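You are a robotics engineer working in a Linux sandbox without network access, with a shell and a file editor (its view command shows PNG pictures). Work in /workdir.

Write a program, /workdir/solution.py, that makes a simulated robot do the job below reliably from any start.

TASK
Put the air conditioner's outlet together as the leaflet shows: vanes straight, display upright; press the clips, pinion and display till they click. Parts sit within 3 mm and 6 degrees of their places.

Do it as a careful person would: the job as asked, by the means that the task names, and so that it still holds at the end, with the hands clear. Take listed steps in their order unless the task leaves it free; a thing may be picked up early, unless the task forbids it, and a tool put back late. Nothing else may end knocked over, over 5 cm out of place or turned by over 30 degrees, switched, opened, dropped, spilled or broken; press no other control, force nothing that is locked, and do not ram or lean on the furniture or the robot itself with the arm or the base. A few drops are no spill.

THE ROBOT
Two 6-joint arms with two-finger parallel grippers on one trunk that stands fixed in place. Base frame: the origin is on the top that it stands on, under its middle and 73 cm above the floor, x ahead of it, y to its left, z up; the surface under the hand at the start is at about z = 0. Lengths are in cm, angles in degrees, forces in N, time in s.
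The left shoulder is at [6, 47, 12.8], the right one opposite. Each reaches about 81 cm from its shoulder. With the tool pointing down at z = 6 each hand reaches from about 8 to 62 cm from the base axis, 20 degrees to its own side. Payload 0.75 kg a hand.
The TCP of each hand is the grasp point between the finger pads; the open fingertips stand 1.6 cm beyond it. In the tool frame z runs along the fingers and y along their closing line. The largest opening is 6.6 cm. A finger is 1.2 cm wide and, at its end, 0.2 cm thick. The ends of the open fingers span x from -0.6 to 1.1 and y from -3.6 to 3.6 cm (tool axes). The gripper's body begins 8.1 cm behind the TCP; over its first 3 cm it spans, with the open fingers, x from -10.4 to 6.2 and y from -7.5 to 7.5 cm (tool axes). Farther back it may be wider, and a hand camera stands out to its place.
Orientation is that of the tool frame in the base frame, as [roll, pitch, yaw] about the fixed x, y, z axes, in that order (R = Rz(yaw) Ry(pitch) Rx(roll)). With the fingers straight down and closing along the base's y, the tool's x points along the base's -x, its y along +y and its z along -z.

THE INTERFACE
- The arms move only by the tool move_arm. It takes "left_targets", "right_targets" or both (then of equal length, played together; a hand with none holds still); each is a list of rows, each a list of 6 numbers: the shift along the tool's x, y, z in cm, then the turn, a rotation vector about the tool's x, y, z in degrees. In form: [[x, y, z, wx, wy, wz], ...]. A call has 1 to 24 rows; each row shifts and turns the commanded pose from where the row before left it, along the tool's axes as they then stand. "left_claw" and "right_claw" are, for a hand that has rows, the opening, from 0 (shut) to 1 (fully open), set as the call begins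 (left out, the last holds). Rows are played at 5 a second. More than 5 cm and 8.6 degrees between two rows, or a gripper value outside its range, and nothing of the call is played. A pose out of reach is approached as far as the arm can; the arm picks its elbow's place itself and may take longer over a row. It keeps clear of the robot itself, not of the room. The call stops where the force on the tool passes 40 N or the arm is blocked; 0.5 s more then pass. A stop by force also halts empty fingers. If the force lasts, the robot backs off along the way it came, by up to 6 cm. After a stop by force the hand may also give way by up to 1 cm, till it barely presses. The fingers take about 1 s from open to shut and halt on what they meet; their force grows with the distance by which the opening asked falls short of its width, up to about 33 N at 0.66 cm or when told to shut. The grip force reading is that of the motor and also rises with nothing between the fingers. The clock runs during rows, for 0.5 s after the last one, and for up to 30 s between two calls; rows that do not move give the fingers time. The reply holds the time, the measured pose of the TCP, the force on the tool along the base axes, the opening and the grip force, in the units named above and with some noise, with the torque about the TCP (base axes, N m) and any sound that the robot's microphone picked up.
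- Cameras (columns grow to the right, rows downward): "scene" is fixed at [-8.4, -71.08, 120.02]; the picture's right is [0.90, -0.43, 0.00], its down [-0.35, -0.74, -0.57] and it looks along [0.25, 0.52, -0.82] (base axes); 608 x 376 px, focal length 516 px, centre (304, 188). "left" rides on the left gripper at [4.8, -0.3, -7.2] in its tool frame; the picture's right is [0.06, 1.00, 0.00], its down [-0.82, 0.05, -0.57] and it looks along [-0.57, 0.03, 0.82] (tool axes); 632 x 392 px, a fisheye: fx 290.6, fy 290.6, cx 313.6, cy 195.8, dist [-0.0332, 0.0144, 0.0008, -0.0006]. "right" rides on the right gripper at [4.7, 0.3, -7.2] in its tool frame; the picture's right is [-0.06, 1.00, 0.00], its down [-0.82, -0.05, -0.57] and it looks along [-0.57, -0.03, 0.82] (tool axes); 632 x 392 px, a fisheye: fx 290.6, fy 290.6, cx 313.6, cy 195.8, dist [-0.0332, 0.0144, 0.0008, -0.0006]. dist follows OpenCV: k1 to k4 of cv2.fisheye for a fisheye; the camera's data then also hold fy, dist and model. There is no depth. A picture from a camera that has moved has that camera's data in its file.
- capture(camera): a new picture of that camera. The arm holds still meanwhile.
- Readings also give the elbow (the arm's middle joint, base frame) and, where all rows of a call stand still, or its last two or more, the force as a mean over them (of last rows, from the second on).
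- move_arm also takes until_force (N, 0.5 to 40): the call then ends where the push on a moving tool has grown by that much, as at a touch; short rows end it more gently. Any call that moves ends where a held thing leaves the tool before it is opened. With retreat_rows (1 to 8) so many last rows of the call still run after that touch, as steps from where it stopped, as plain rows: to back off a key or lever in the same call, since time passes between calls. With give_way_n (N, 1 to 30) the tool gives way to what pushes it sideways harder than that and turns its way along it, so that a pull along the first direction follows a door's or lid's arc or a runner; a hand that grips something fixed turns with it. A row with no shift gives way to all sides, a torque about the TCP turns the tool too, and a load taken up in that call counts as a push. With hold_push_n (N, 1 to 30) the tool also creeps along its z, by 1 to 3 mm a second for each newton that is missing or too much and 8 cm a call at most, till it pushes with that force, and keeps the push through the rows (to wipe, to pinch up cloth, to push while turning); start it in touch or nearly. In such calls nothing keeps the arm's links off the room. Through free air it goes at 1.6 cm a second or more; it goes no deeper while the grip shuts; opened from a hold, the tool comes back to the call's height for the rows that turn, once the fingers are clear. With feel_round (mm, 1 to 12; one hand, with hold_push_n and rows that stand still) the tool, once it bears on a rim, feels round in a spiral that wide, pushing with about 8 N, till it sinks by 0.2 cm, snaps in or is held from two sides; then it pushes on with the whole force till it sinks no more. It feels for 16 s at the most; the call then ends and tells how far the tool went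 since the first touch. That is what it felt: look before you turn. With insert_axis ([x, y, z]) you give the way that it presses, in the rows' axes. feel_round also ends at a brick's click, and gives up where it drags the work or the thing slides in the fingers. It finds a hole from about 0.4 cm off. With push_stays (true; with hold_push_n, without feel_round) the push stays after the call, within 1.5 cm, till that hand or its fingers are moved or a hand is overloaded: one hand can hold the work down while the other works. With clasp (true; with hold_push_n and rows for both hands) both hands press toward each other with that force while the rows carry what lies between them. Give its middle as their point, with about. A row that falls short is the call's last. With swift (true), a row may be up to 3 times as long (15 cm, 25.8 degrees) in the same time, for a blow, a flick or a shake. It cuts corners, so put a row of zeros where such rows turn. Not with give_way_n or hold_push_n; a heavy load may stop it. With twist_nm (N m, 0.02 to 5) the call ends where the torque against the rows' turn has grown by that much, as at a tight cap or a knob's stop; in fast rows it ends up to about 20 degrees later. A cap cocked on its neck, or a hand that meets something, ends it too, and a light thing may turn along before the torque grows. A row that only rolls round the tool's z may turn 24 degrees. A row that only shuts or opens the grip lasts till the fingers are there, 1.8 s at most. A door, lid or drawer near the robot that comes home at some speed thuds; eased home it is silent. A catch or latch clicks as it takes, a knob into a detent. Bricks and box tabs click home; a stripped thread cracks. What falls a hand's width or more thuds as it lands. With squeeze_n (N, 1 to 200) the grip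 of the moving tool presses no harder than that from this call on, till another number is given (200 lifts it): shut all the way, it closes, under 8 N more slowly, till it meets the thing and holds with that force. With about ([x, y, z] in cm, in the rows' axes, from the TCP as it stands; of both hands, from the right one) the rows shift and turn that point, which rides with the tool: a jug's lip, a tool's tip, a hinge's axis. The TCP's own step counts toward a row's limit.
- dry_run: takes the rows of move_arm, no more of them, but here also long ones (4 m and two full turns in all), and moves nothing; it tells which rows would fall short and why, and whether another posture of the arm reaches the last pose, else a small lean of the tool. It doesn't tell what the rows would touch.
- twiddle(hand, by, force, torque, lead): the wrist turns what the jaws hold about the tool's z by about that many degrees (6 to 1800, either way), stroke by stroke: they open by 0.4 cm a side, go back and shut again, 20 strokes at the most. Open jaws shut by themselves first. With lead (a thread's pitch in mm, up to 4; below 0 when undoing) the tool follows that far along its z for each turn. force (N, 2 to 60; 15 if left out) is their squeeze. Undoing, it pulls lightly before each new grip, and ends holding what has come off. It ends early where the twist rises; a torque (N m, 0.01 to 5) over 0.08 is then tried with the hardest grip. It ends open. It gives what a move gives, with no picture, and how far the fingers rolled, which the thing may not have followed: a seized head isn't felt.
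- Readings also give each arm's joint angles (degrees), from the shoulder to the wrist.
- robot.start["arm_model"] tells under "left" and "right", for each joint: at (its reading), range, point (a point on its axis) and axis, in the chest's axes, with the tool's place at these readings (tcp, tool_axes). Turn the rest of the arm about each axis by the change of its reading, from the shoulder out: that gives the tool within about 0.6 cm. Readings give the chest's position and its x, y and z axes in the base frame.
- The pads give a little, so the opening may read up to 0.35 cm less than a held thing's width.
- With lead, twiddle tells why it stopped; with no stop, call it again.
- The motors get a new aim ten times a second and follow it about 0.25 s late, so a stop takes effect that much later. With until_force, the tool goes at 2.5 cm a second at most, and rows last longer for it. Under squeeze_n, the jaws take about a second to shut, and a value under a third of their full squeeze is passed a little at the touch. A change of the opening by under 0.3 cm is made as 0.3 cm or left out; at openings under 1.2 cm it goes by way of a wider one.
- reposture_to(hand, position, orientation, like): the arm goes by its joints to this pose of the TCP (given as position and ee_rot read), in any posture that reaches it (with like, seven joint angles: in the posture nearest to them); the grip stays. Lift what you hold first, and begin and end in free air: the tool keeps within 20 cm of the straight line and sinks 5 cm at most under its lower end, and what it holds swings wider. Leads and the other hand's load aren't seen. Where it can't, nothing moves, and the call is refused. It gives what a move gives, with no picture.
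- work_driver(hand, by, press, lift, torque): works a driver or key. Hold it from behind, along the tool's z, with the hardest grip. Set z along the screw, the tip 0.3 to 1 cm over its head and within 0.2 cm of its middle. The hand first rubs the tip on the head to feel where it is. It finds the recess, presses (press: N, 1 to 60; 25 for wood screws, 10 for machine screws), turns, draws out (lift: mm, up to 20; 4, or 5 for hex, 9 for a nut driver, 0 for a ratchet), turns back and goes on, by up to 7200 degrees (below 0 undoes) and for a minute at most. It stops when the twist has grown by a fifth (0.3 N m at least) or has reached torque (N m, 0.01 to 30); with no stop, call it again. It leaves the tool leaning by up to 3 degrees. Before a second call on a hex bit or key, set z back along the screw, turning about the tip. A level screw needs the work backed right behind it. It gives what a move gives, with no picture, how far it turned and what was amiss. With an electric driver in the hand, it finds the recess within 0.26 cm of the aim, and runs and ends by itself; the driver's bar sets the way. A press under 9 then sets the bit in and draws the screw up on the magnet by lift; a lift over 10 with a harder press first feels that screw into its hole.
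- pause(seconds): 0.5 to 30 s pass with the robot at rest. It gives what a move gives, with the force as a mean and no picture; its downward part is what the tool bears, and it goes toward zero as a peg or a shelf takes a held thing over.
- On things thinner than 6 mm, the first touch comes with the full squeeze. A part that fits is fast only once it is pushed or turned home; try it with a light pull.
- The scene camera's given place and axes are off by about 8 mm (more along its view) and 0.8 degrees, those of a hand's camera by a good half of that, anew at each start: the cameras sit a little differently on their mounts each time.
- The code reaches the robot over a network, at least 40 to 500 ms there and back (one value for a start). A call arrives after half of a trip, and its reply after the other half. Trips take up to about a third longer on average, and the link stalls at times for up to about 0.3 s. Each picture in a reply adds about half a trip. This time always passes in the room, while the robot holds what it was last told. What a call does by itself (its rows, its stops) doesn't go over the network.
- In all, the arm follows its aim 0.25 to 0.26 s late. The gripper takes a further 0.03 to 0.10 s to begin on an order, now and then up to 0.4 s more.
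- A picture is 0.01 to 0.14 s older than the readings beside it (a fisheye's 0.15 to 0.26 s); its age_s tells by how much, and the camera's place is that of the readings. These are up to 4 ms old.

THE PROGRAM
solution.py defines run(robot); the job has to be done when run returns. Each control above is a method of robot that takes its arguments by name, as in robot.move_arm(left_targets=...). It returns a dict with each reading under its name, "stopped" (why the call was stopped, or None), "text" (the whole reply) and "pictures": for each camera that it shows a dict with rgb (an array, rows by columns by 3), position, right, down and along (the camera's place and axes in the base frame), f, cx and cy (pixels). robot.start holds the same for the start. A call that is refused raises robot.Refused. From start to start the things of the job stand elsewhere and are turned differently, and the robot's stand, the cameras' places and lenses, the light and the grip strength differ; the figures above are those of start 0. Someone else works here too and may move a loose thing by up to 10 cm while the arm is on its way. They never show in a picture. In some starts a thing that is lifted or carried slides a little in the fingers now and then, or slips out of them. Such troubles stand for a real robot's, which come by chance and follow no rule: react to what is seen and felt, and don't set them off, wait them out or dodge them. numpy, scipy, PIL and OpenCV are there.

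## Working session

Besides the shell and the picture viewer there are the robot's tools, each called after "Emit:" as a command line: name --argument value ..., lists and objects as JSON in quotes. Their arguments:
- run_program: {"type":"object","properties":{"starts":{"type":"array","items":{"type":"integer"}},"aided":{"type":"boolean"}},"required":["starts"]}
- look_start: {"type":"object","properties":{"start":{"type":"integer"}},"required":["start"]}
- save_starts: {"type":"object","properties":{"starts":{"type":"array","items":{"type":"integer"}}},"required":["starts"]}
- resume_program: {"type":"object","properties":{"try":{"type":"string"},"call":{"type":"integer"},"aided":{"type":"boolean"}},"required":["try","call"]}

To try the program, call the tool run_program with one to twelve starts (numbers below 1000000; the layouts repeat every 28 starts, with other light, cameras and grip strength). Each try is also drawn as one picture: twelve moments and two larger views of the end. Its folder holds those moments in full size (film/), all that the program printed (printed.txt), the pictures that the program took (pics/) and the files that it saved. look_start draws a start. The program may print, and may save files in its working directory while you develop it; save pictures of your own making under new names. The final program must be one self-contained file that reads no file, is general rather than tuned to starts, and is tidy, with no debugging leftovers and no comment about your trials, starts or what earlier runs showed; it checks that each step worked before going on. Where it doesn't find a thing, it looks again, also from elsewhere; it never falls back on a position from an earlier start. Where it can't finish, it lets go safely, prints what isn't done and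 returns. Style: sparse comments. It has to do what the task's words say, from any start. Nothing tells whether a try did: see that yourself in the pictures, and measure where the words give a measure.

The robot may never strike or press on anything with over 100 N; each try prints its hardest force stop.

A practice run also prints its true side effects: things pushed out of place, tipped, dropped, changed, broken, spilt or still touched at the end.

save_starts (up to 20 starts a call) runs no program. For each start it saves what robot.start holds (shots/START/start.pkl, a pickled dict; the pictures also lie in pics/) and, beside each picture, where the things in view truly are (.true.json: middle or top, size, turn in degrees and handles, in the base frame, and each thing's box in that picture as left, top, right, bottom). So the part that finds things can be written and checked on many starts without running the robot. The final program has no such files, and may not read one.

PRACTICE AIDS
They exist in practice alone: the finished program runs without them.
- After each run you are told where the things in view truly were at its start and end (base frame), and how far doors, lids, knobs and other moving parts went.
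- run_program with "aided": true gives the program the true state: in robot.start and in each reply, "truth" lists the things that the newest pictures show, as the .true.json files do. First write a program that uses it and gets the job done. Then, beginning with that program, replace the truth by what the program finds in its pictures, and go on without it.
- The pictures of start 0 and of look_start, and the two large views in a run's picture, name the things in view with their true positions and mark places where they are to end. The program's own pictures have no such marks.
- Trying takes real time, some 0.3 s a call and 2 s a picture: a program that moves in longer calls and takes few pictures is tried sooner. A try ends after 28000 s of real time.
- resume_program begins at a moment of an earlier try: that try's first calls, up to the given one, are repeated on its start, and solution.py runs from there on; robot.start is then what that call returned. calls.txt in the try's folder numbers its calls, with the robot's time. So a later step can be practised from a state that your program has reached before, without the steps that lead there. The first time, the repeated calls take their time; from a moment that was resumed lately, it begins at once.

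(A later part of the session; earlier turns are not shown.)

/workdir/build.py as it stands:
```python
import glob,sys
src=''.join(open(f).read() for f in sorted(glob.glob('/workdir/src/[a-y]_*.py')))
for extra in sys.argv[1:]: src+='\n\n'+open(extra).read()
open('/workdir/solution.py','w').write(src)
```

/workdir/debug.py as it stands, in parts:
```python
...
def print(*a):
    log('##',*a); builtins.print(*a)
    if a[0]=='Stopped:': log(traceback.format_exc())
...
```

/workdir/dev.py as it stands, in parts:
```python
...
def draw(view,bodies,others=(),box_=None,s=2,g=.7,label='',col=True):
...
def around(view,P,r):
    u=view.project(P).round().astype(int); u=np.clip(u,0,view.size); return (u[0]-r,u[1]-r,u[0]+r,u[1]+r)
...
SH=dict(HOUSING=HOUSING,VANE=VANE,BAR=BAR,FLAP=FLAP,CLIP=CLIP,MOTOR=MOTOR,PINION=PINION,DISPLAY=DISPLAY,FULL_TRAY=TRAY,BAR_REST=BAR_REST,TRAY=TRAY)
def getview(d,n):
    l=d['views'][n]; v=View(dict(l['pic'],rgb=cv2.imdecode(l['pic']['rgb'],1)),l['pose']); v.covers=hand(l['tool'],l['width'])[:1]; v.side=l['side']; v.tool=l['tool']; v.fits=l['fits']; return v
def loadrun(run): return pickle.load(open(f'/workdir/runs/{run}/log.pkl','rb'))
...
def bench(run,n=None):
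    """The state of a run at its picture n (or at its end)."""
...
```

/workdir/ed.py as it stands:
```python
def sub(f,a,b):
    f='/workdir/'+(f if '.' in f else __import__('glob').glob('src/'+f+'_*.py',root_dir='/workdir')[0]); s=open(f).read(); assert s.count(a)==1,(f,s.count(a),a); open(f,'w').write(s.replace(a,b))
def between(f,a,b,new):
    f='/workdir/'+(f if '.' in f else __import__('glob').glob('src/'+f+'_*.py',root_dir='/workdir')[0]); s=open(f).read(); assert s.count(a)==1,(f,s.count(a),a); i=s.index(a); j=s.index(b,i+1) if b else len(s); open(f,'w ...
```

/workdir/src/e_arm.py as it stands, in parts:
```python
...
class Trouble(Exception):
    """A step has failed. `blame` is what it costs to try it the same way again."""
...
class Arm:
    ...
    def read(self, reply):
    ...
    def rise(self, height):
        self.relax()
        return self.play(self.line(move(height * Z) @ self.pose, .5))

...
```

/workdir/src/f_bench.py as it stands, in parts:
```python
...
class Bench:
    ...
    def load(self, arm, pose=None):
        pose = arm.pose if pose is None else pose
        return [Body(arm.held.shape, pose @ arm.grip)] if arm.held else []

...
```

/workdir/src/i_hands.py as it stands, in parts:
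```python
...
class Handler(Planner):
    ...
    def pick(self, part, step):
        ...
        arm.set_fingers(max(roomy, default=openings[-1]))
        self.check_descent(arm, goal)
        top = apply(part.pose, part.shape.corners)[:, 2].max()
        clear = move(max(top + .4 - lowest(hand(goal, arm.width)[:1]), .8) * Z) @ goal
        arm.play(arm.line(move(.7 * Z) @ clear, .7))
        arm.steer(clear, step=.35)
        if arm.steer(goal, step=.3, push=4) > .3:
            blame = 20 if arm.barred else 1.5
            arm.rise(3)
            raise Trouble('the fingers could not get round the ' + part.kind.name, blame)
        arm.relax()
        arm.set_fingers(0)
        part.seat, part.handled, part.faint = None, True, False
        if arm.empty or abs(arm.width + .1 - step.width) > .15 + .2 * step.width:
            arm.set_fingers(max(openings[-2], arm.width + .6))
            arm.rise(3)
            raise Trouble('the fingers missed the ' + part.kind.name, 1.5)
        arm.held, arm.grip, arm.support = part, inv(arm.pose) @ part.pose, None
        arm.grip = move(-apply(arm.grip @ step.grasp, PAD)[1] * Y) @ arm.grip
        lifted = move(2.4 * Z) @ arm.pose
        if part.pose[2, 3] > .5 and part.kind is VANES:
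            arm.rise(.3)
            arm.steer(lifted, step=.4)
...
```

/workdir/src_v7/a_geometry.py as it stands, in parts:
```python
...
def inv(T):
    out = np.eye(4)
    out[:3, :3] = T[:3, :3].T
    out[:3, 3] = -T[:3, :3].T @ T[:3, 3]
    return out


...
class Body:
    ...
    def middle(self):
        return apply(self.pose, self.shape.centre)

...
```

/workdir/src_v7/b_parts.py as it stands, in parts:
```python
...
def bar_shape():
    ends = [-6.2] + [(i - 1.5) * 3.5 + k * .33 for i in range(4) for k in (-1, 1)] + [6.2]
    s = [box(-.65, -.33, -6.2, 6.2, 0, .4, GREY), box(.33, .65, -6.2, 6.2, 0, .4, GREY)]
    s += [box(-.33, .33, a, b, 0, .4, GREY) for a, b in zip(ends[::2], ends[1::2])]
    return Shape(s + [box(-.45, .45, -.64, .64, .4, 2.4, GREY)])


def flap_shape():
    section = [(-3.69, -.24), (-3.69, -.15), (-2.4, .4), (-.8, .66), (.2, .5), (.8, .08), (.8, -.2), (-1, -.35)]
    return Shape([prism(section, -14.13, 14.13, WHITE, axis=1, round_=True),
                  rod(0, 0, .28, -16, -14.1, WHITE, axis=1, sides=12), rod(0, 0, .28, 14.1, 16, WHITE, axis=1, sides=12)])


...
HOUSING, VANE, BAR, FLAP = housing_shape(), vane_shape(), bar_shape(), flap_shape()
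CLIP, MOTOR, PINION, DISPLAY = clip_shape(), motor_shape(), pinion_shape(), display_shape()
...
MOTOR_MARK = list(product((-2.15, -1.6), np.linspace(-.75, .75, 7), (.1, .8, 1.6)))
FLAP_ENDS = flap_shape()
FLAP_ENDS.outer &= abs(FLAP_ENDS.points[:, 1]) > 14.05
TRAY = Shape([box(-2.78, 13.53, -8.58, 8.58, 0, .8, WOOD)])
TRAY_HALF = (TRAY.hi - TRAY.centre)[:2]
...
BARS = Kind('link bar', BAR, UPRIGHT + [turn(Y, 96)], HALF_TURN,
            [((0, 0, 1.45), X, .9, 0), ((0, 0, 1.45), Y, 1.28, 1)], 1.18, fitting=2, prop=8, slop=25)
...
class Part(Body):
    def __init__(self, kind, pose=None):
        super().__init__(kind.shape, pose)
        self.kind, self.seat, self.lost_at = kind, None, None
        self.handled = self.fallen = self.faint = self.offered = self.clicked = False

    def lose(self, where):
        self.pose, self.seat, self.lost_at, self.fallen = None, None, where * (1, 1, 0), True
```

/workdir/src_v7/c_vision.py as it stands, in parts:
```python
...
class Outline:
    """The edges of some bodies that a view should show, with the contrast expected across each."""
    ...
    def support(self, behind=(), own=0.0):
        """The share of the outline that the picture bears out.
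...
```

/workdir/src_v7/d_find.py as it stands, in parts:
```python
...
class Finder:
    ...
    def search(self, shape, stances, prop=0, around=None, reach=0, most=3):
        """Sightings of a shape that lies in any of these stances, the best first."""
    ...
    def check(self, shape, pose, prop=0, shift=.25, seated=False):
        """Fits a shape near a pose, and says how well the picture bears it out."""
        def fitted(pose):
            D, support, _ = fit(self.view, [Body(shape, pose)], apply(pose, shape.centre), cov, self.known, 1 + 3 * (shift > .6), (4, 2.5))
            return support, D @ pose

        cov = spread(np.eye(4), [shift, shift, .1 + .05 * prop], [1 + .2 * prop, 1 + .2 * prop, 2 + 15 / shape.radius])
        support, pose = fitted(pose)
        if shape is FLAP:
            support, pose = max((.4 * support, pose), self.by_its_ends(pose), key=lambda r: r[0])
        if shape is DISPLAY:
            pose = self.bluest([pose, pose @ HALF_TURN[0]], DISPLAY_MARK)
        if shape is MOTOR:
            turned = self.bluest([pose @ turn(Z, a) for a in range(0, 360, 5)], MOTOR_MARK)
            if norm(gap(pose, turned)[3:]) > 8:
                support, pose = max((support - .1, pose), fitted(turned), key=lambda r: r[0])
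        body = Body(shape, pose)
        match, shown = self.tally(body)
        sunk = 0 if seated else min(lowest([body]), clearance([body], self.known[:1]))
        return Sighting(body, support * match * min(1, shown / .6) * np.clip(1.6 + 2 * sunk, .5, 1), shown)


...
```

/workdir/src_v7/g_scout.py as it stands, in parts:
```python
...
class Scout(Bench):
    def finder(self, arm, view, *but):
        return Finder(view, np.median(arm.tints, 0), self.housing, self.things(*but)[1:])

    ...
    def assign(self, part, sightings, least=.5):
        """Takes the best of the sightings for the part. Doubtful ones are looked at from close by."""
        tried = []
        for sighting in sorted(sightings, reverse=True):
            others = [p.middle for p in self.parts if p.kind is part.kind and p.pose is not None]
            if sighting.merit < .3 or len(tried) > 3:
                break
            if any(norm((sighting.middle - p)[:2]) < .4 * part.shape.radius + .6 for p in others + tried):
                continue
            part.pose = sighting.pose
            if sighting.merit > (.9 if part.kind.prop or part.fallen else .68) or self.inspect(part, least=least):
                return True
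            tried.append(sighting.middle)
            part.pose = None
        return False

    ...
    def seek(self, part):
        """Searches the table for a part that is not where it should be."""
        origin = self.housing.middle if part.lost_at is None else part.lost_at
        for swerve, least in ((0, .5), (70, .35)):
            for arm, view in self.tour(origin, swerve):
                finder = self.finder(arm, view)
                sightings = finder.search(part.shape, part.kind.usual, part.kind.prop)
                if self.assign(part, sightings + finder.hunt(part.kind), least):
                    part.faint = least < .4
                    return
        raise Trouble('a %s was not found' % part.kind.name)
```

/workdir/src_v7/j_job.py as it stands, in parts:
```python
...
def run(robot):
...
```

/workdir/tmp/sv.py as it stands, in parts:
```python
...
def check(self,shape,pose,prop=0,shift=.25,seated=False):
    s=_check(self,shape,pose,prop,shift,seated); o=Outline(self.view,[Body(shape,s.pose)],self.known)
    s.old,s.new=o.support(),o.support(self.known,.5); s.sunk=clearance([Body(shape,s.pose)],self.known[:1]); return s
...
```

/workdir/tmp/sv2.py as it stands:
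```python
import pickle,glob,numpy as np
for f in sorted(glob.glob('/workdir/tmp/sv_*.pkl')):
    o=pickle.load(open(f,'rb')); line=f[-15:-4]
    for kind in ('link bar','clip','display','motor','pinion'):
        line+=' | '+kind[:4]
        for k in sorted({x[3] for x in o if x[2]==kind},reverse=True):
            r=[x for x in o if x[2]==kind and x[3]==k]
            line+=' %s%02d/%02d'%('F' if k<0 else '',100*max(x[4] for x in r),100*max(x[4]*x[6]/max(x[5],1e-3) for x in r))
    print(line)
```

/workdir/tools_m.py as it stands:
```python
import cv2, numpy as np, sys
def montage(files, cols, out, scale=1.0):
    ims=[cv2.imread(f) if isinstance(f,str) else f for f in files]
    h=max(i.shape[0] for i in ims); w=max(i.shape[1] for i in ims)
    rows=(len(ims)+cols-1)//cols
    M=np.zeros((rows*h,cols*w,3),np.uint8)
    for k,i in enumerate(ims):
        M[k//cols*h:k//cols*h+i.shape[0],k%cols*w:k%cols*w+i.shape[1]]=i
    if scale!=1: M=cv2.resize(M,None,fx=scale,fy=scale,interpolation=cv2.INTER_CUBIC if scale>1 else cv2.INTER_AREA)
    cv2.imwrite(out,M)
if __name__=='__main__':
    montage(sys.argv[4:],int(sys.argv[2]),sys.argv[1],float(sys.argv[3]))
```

View /workdir/tmp/m.png

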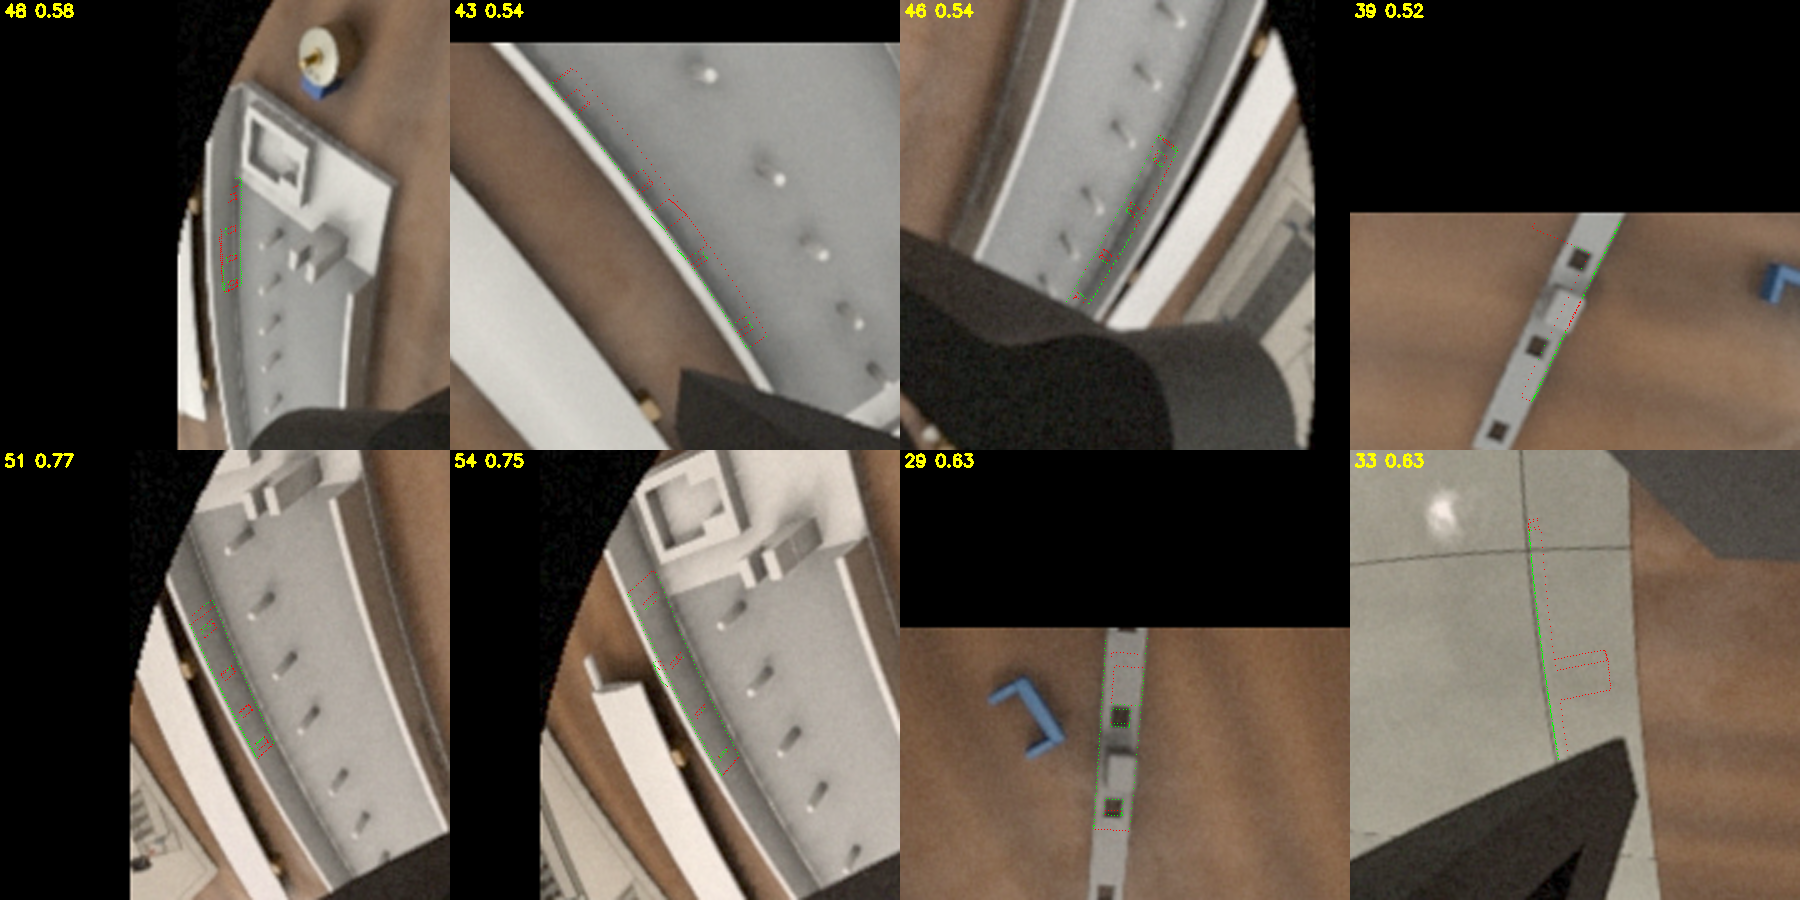

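```bash
cd /workdir && export OMP_NUM_THREADS=1 OPENBLAS_NUM_THREADS=1 && time python3 tmp/sv.py $(ls runs | grep "^030\|^028" | grep -v "start82\|start79" | head -16) 2>&1 | tail -5; python3 tmp/sv2.py
```

```text
028_start62 | link 92/92 94/94 F61/53 | clip 89/89 76/76 F30/30 | disp 66/66 F22/21 | moto 79/79 F27/37 | pini 88/88 F50/50
028_start64 | link 77/77 91/91 F71/47 | clip 80/80 79/79 | disp 66/66 F18/18 | moto 82/82 F28/13 | pini 87/87 F49/49
028_start68 | link 90/90 91/91 F76/49 | clip 91/91 79/79 F23/23 | disp 78/78 F21/18 | moto 81/81 F31/26 | pini 85/85 F53/53
028_start70 | link 85/86 87/87 F57/54 | clip 73/73 72/72 | disp 71/71 F21/22 | moto 81/81 F45/45 | pini 99/99 F47/52
028_start71 | link 93/92 90/91 F62/76 | clip 70/70 88/88 F21/21 | disp 69/69 F27/27 | moto 82/82 F28/28 | pini 88/88 F57/57
028_start73 | link 91/90 87/87 F75/73 | clip 78/78 77/77 F13/13 | disp 69/69 F28/23 | moto F80/80 | pini 97/97 F49/49
028_start74 | link 91/91 92/92 F77/55 | clip 90/90 71/71 F32/32 | disp 73/73 F19/19 | moto 76/76 F42/49 | pini 86/86 F45/45
028_start75 | link 92/92 92/92 F69/59 | clip 71/71 77/77 F18/18 | disp 74/74 F24/21 | moto 78/78 F31/18 | pini 91/91 F55/55
028_start76 | link 83/85 92/92 F66/59 | clip 77/77 82/82 F29/29 | disp 66/66 F23/23 | moto 79/79 F22/22 | pini 83/83 F50/50
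028_start88 | link 91/91 92/92 F73/44 | clip 81/81 73/73 F18/18 | disp 81/81 F20/21 | moto 80/80 F27/27 | pini 88/88 F41/41
30_start106 | link 87/87 83/83 F72/56 | clip 86/86 77/77 F19/19 | disp 74/74 F30/20 | moto 79/79 F23/27 | pini 99/99 F49/49
30_start107 | link 88/88 83/83 F75/58 | clip 86/86 63/63 | disp 70/70 F31/27 | moto 72/72 F33/33 | pini 96/96 F51/51
30_start108 | link 92/92 80/81 F63/60 | clip 73/73 73/73 | disp 72/72 F22/22 | moto 85/85 F26/32 | pini 72/72 F55/55
30_start109 | link 87/87 89/88 F67/53 | clip 71/71 67/67 F21/21 | disp 68/68 F34/27 | moto 81/81 F26/22 | pini 86/86 F39/39
30_start110 | link 88/88 75/75 F74/58 | clip 69/69 63/63 | disp 62/62 F25/24 | moto 79/79 F22/18 | pini 88/88 F42/42
30_start111 | link 80/80 81/81 F74/44 | clip 79/79 53/53 | disp 70/70 F33/33 | moto 75/75 F34/21 | pini 88/88 F74/74
030_start79 | link 89/89 91/91 F76/63 | clip 87/87 64/64 | disp 55/55 F20/20 | moto 78/78 F41/31 | pini 90/90 F53/53
030_start82 | link 85/85 69/69 F57/52 | clip 72/72 76/76 F24/24 | disp 66/66 F23/21 | moto 76/76 F41/36 | pini 88/88 F47/47
real	7m28.673s
user	7m27.473s
sys	0m2.281s
```

```bash
cd /workdir && export OMP_NUM_THREADS=1 OPENBLAS_NUM_THREADS=1 && cat > tmp/a.py <<'E'
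exec(open('dev.py').read())
CROSS=bar_shape(); CROSS.outer&=abs(CROSS.tangents[:,1])<.5
ims=[]; pin=[]
for f in sorted(glob.glob('tmp/sv_*.pkl')):
    o=pickle.load(open(f,'rb')); run=o[0][0]; d=loadrun(run); H=[Body(HOUSING,d['H'])]+[Body(SH[k],T) for k,T in d['fixtures'][3:] if k in ('BAR_REST','TRAY')]
    res={}
    for x in o:
        if x[2]=='link bar' and x[4]>.45:
            v=getview(d,x[1]); l=Outline(v,[Body(CROSS,x[8])],H); m=x[4]*x[6]/x[5]
            res.setdefault(x[3],[]).append((m,l.support(H,.5),len(l)))
    print(run[4:],' | '.join(('F ' if k<0 else '')+' '.join('%02d/%02d'%(100*m,100*c) for m,c,n in sorted(res[k])[::-1][:6]) for k in sorted(res,reverse=True)))
    pin.append((max([x for x in o if x[2]=='pinion' and x[3]<0],key=lambda x:x[4]),d['H'])); x=pin[-1][0]
    if x[4]>.52:
        v=getview(d,x[1]); b=Body(PINION,x[8]); ims.append(draw(v,[b],v.covers+H,around(v,b.middle,50),s=3,label='%s %.2f'%(run[9:],x[4])))
montage(ims,6,'tmp/m.png')
E
python3 tmp/a.py
```

```text
start62 92/88 82/85 82/87 81/84 80/81 78/81 | 94/93 87/97 86/97 85/97 83/93 | F 53/15 46/20 35/38 31/32 24/40 20/25
start64 77/88 72/76 69/88 | 91/97 79/92 77/86 58/68 54/62 | F 28/35 24/30 23/35 23/25 20/13 18/18
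start68 90/95 83/97 | 91/86 90/93 86/94 86/89 80/95 68/90 | F 49/18 44/28 27/17 19/16 17/16 15/09
start70 86/86 80/89 80/82 79/86 74/73 63/54 | 87/90 81/92 73/80 57/97 | F 54/55 53/39 51/49 46/20 31/33 14/28
start71 92/93 91/93 87/87 83/82 83/90 82/95 | 91/91 88/88 88/94 85/92 83/92 80/91 | F 76/62 49/24 34/40 29/31 26/30 22/17
start73 90/93 83/87 81/89 79/81 47/91 | 87/81 87/89 86/93 84/90 82/85 80/87 | F 73/78 65/47 57/44 54/46 48/28 33/34
start74 91/99 80/99 71/86 70/91 | 92/94 89/91 87/90 81/79 81/84 72/71 | F 55/45 43/48 33/35 26/21 25/27 20/21
start75 92/96 89/96 82/81 81/88 77/86 76/87 | 92/92 88/92 79/90 77/78 73/82 71/75 | F 59/20 50/37 39/36 28/20 22/19 21/12
start76 85/89 68/68 65/68 62/64 | 92/93 82/92 80/91 79/91 58/98 | F 59/74 37/08 27/22 14/05 14/17 12/04
start88 91/89 91/94 88/95 88/97 86/96 86/95 | 92/91 85/92 85/93 82/86 80/90 75/81 | F 44/27 26/31 23/17 21/08 20/17 20/14
start106 87/92 81/90 61/55 59/67 | 83/80 81/90 81/82 76/99 75/98 73/89 | F 56/65 43/56 32/50 28/41 28/30 25/21
start107 88/87 84/87 82/88 80/81 76/86 47/56 | 83/82 80/88 65/64 55/38 | F 58/27 55/03 46/29 39/38 28/30 26/37
start108 92/95 88/90 87/86 85/86 84/83 83/86 | 81/80 80/93 61/53 | F 60/28 52/27 38/43 34/33 26/33 24/18
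start109 87/95 86/91 84/89 84/91 83/90 83/89 | 88/97 86/87 77/70 77/90 76/92 75/80 | F 53/64 51/70 24/26 20/18 18/16 16/22
start110 88/93 88/95 84/84 76/84 75/87 74/88 | 75/88 74/79 70/76 65/79 54/74 52/62 | F 58/46 58/26 57/40 42/04 30/33 24/25
start111 80/71 75/75 66/94 51/52 46/54 | 81/89 76/78 73/81 69/78 54/44 51/39 | F 22/26 18/38 15/11
start79 89/88 80/93 79/86 78/94 77/96 75/93 | 91/95 62/94 60/71 | F 63/51 62/37 51/25 44/51 29/30 26/22
start82 85/94 84/85 80/86 78/81 76/93 75/94 | 69/79 65/70 61/64 57/67 52/57 51/38 | F 52/50 45/48 41/35 22/28 20/16
```

View /workdir/tmp/m.png

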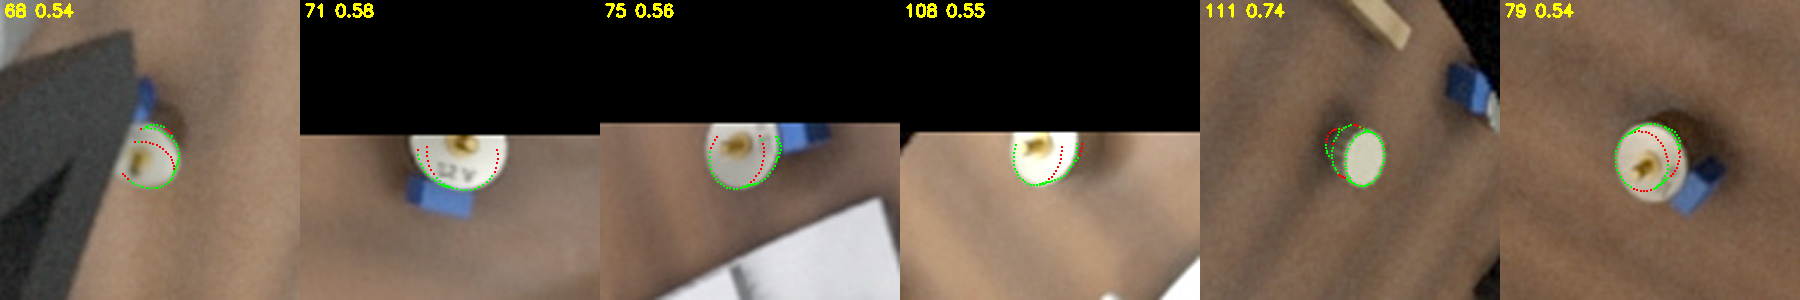

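```bash
cd /workdir && export OMP_NUM_THREADS=1 OPENBLAS_NUM_THREADS=1 && python3 - <<'E'
from ed import *
sub('b',"FLAP_ENDS = flap_shape()\nFLAP_ENDS.outer &= abs(FLAP_ENDS.points[:, 1]) > 14.05\n","FLAP_ENDS, BAR_RUNGS = flap_shape(), bar_shape()\nFLAP_ENDS.outer &= abs(FLAP_ENDS.points[:, 1]) > 14.05\nBAR_RUNGS.outer &= abs(BAR_RUNGS.tangents[:, 1]) < .5\n")
sub('d',"""        if shape is DISPLAY:
""","""        if shape is BAR and not seated:  # any long edge bears out its sides
            support = min(support, Outline(self.view, [Body(BAR_RUNGS, pose)], self.known).support(self.known, .5) + .1)
        if shape is DISPLAY:
""")
E
cat > tmp/a.py <<'E'
exec(open('dev.py').read())
for n in (57,58,59,60):
    b,d=bench('030_start82',n); v=getview(d,n); p=[p for p in b.parts if p.kind is BARS and p.middle[0]<30][0]
    f=b.finder(getattr(b,v.side),v,p); print(n,f.check(BAR,p.pose,8,.5).merit,[round(s.merit,2) for s in f.search(BAR,BARS.usual,8,p.middle,19)])
E
python3 tmp/a.py; grep -h "check BAR" runs/030_start1*/log.txt | head -40
```

```text
57 0.10850410163402557 [np.float64(0.26), np.float64(0.25), np.float64(0.21), np.float64(0.18), np.float64(0.17), np.float64(0.11)]
58 0.13116830325388645 [np.float64(0.23), np.float64(0.2), np.float64(0.19), np.float64(0.16), np.float64(0.13), np.float64(0.1)]
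59 0.11349254317821997 [np.float64(0.26), np.float64(0.23), np.float64(0.21), np.float64(0.16), np.float64(0.16), np.float64(0.07)]
60 0.08220781247656965 [np.float64(0.18), np.float64(0.14), np.float64(0.14), np.float64(0.12), np.float64(0.11), np.float64(0.11)]
     check BAR 0.89 sup 0.95 shown 1.00 [-0.12 -0.31  0.04 -0.73 -1.06 -0.39] [ 40.11 -39.78   1.26]
     check BAR 0.88 sup 0.93 shown 1.00 [-0.03  0.07  0.15  1.13 -1.13  0.31] [37.42 -6.    1.25]
     check BAR 0.80 sup 0.83 shown 0.77 [ 0.06  0.06 -0.04  0.56  1.    0.08] [37.48 -5.94  1.21]
     check BAR 0.71 sup 0.74 shown 0.73 [-0.14 -0.09 -0.04  0.05 -0.83  0.02] [31.49  5.41  5.22]
     check BAR 0.83 sup 0.87 shown 0.98 [ 0.04  0.    0.05 -1.25  0.62 -0.27] [31.53  5.41  5.28]
     check BAR 0.00 sup 0.07 shown 0.91 [ 0.48  0.3  -0.16  0.35  0.68 -2.79] [ 40.58 -39.46   1.11]
     check BAR 0.11 sup 0.30 shown 0.26 [ 0.16  0.01 -0.03 -0.72  0.43 -1.55] [ 33.67 -51.13   2.74]
     check BAR 0.16 sup 0.40 shown 0.71 [-0.25 -0.03 -0.44  0.25  1.66 -0.14] [ 37.62 -48.8    2.25]
     check BAR 0.00 sup 0.01 shown 1.00 [ 0.12 -0.07 -0.    0.07 -0.02 -2.78] [ 40.23 -39.85   1.26]
     check BAR 0.00 sup 0.04 shown 1.00 [ 0.05  0.1  -0.07  0.3   0.1  -0.11] [ 40.16 -39.68   1.2 ]
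     check BAR 0.53 sup 0.60 shown 0.80 [-0.01 -0.32 -1.54  3.08 -0.36  0.73] [ 37.65 -48.92   1.38]
     check BAR 0.41 sup 0.51 shown 0.82 [-0.52 -0.33  0.17 -1.41  1.36  0.6 ] [ 37.12 -49.25   1.54]
     check BAR 0.31 sup 0.41 shown 0.77 [ 0.01 -0.19 -0.12 -1.34 -0.77 -0.43] [ 36.87 -49.2    1.46]
     check BAR 0.09 sup 0.18 shown 0.91 [ 0.43  0.29 -0.46 -2.48 -0.42 -9.78] [ 37.24 -48.82   1.01]
     check BAR 0.40 sup 0.47 shown 0.90 [-0.15 -0.07 -0.17  3.38 -3.14 -0.65] [ 37.48 -49.     1.22]
     check BAR 0.08 sup 0.13 shown 0.74 [-0.07 -0.03 -0.04  0.22 -0.4   1.13] [ 35.37 -46.42   1.82]
     check BAR 0.63 sup 0.69 shown 0.88 [-0.08  0.2  -0.36 -1.98  2.23  0.1 ] [ 37.15 -49.27   1.28]
     check BAR 0.81 sup 0.86 shown 0.89 [ 0.18  0.08 -0.03  3.01 -4.25 -0.04] [ 37.32 -49.19   1.23]
     check BAR 0.73 sup 0.80 shown 0.93 [ 0.   -0.02 -0.04  1.11 -3.24 -0.07] [ 37.32 -49.21   1.2 ]
     check BAR 0.75 sup 0.78 shown 0.90 [ 0.04  0.   -0.11  0.82  1.06 -0.01] [31.63 -9.6   5.17]
     check BAR 0.87 sup 0.91 shown 0.98 [-0.02 -0.05  0.02 -0.08 -1.36  0.03] [31.61 -9.66  5.19]
     check BAR 0.81 sup 0.85 shown 0.98 [-0.    0.03  0.04  0.08  0.04  0.04] [31.53  5.44  5.31]
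     check BAR 0.86 sup 0.91 shown 0.99 [ 0.02 -0.01 -0.01 -0.1  -0.09 -0.01] [31.62 -9.67  5.18]
     check BAR 0.93 sup 0.95 shown 1.00 [ 0.09  0.08 -0.17 -0.46 -0.27  0.2 ] [ 10.86 -30.85   1.32]
     check BAR 0.72 sup 0.85 shown 0.69 [ 0.   -0.01  0.05 -0.44  0.1   0.06] [ 15.05 -18.96   1.29]
     check BAR 0.68 sup 0.72 shown 0.67 [-0.02  0.03 -0.09  0.39 -0.91  0.1 ] [32.13  9.75  5.14]
     check BAR 0.79 sup 0.84 shown 0.98 [-0.01  0.01  0.32 -0.76  0.55 -0.13] [32.12  9.76  5.46]
     check BAR 0.71 sup 0.79 shown 0.90 [ 0.02  0.02 -0.07 -0.35 -1.28  0.  ] [ 10.88 -30.83   1.25]
     check BAR 0.79 sup 0.84 shown 0.89 [ 0.03 -0.06  0.08  0.15  1.66  0.1 ] [31.87 -5.42  5.24]
     check BAR 0.89 sup 0.94 shown 0.99 [-0.   -0.05 -0.02 -0.04 -1.46  0.08] [31.87 -5.47  5.23]
     check BAR 0.79 sup 0.84 shown 0.98 [ 0.01  0.   -0.03 -0.33  0.16 -0.03] [32.13  9.76  5.43]
     check BAR 0.84 sup 0.89 shown 0.99 [ 0.01  0.01 -0.   -0.14 -0.23 -0.01] [31.88 -5.46  5.23]
     check BAR 0.77 sup 0.83 shown 1.00 [ 0.22  0.14 -0.26 -0.23  0.2  -0.33] [ 35.71 -14.96   1.66]
     check BAR 0.86 sup 0.90 shown 0.78 [ 0.02  0.05 -0.01  0.91  1.11  0.1 ] [ 35.73 -14.91   1.65]
     check BAR 0.72 sup 0.77 shown 0.72 [-0.04 -0.06  0.03  0.3  -0.82  0.38] [32.07  4.92  5.19]
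     check BAR 0.77 sup 0.82 shown 0.99 [ 0.02 -0.03  0.12 -1.    0.12 -0.19] [32.08  4.89  5.31]
     check BAR 0.68 sup 0.80 shown 0.91 [ 0.   -0.01  0.13 -0.87 -0.69 -0.09] [ 15.05 -27.09   1.18]
     check BAR 0.76 sup 0.80 shown 0.91 [-0.02  0.03 -0.11  0.5  -0.18 -0.17] [ 31.87 -10.02   5.15]
     check BAR 0.89 sup 0.95 shown 0.98 [ 0.03 -0.06 -0.03 -0.18 -0.77  0.12] [ 31.89 -10.08   5.12]
     check BAR 0.79 sup 0.84 shown 0.99 [-0.01  0.    0.04  0.03  0.21  0.02] [32.08  4.89  5.35]
```

```bash
cd /workdir && export OMP_NUM_THREADS=1 OPENBLAS_NUM_THREADS=1 && python3 - <<'E'
from ed import *
sub('b',"self.kind, self.seat, self.lost_at = kind, None, None\n","self.kind, self.seat, self.lost_at, self.misses = kind, None, None, []\n")
sub('i',"""            arm.rise(3)
            raise Trouble('the fingers missed the ' + part.kind.name, 1.5)
        arm.held, arm.grip, arm.support = part, inv(arm.pose) @ part.pose, None
""","""            arm.rise(3)
            part.misses.append(part.middle)
            if len(part.misses) % 3 == 0:
                part.lose(part.middle)
            raise Trouble('the fingers missed the ' + part.kind.name, 1.5)
        arm.held, arm.grip, arm.support, part.misses = part, inv(arm.pose) @ part.pose, None, []
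""")
sub('g',"        tried = []\n","        tried = part.misses[2:]\n")
sub('g',"if sighting.merit < .3 or len(tried) > 3:","if sighting.merit < .3 or len(tried) > 5:")
sub('g',"""                    return
        raise Trouble('a %s was not found'""","""                    return
            part.misses = []
        raise Trouble('a %s was not found'""")
E
python3 build.py debug.py
```

```text
(no output)
```

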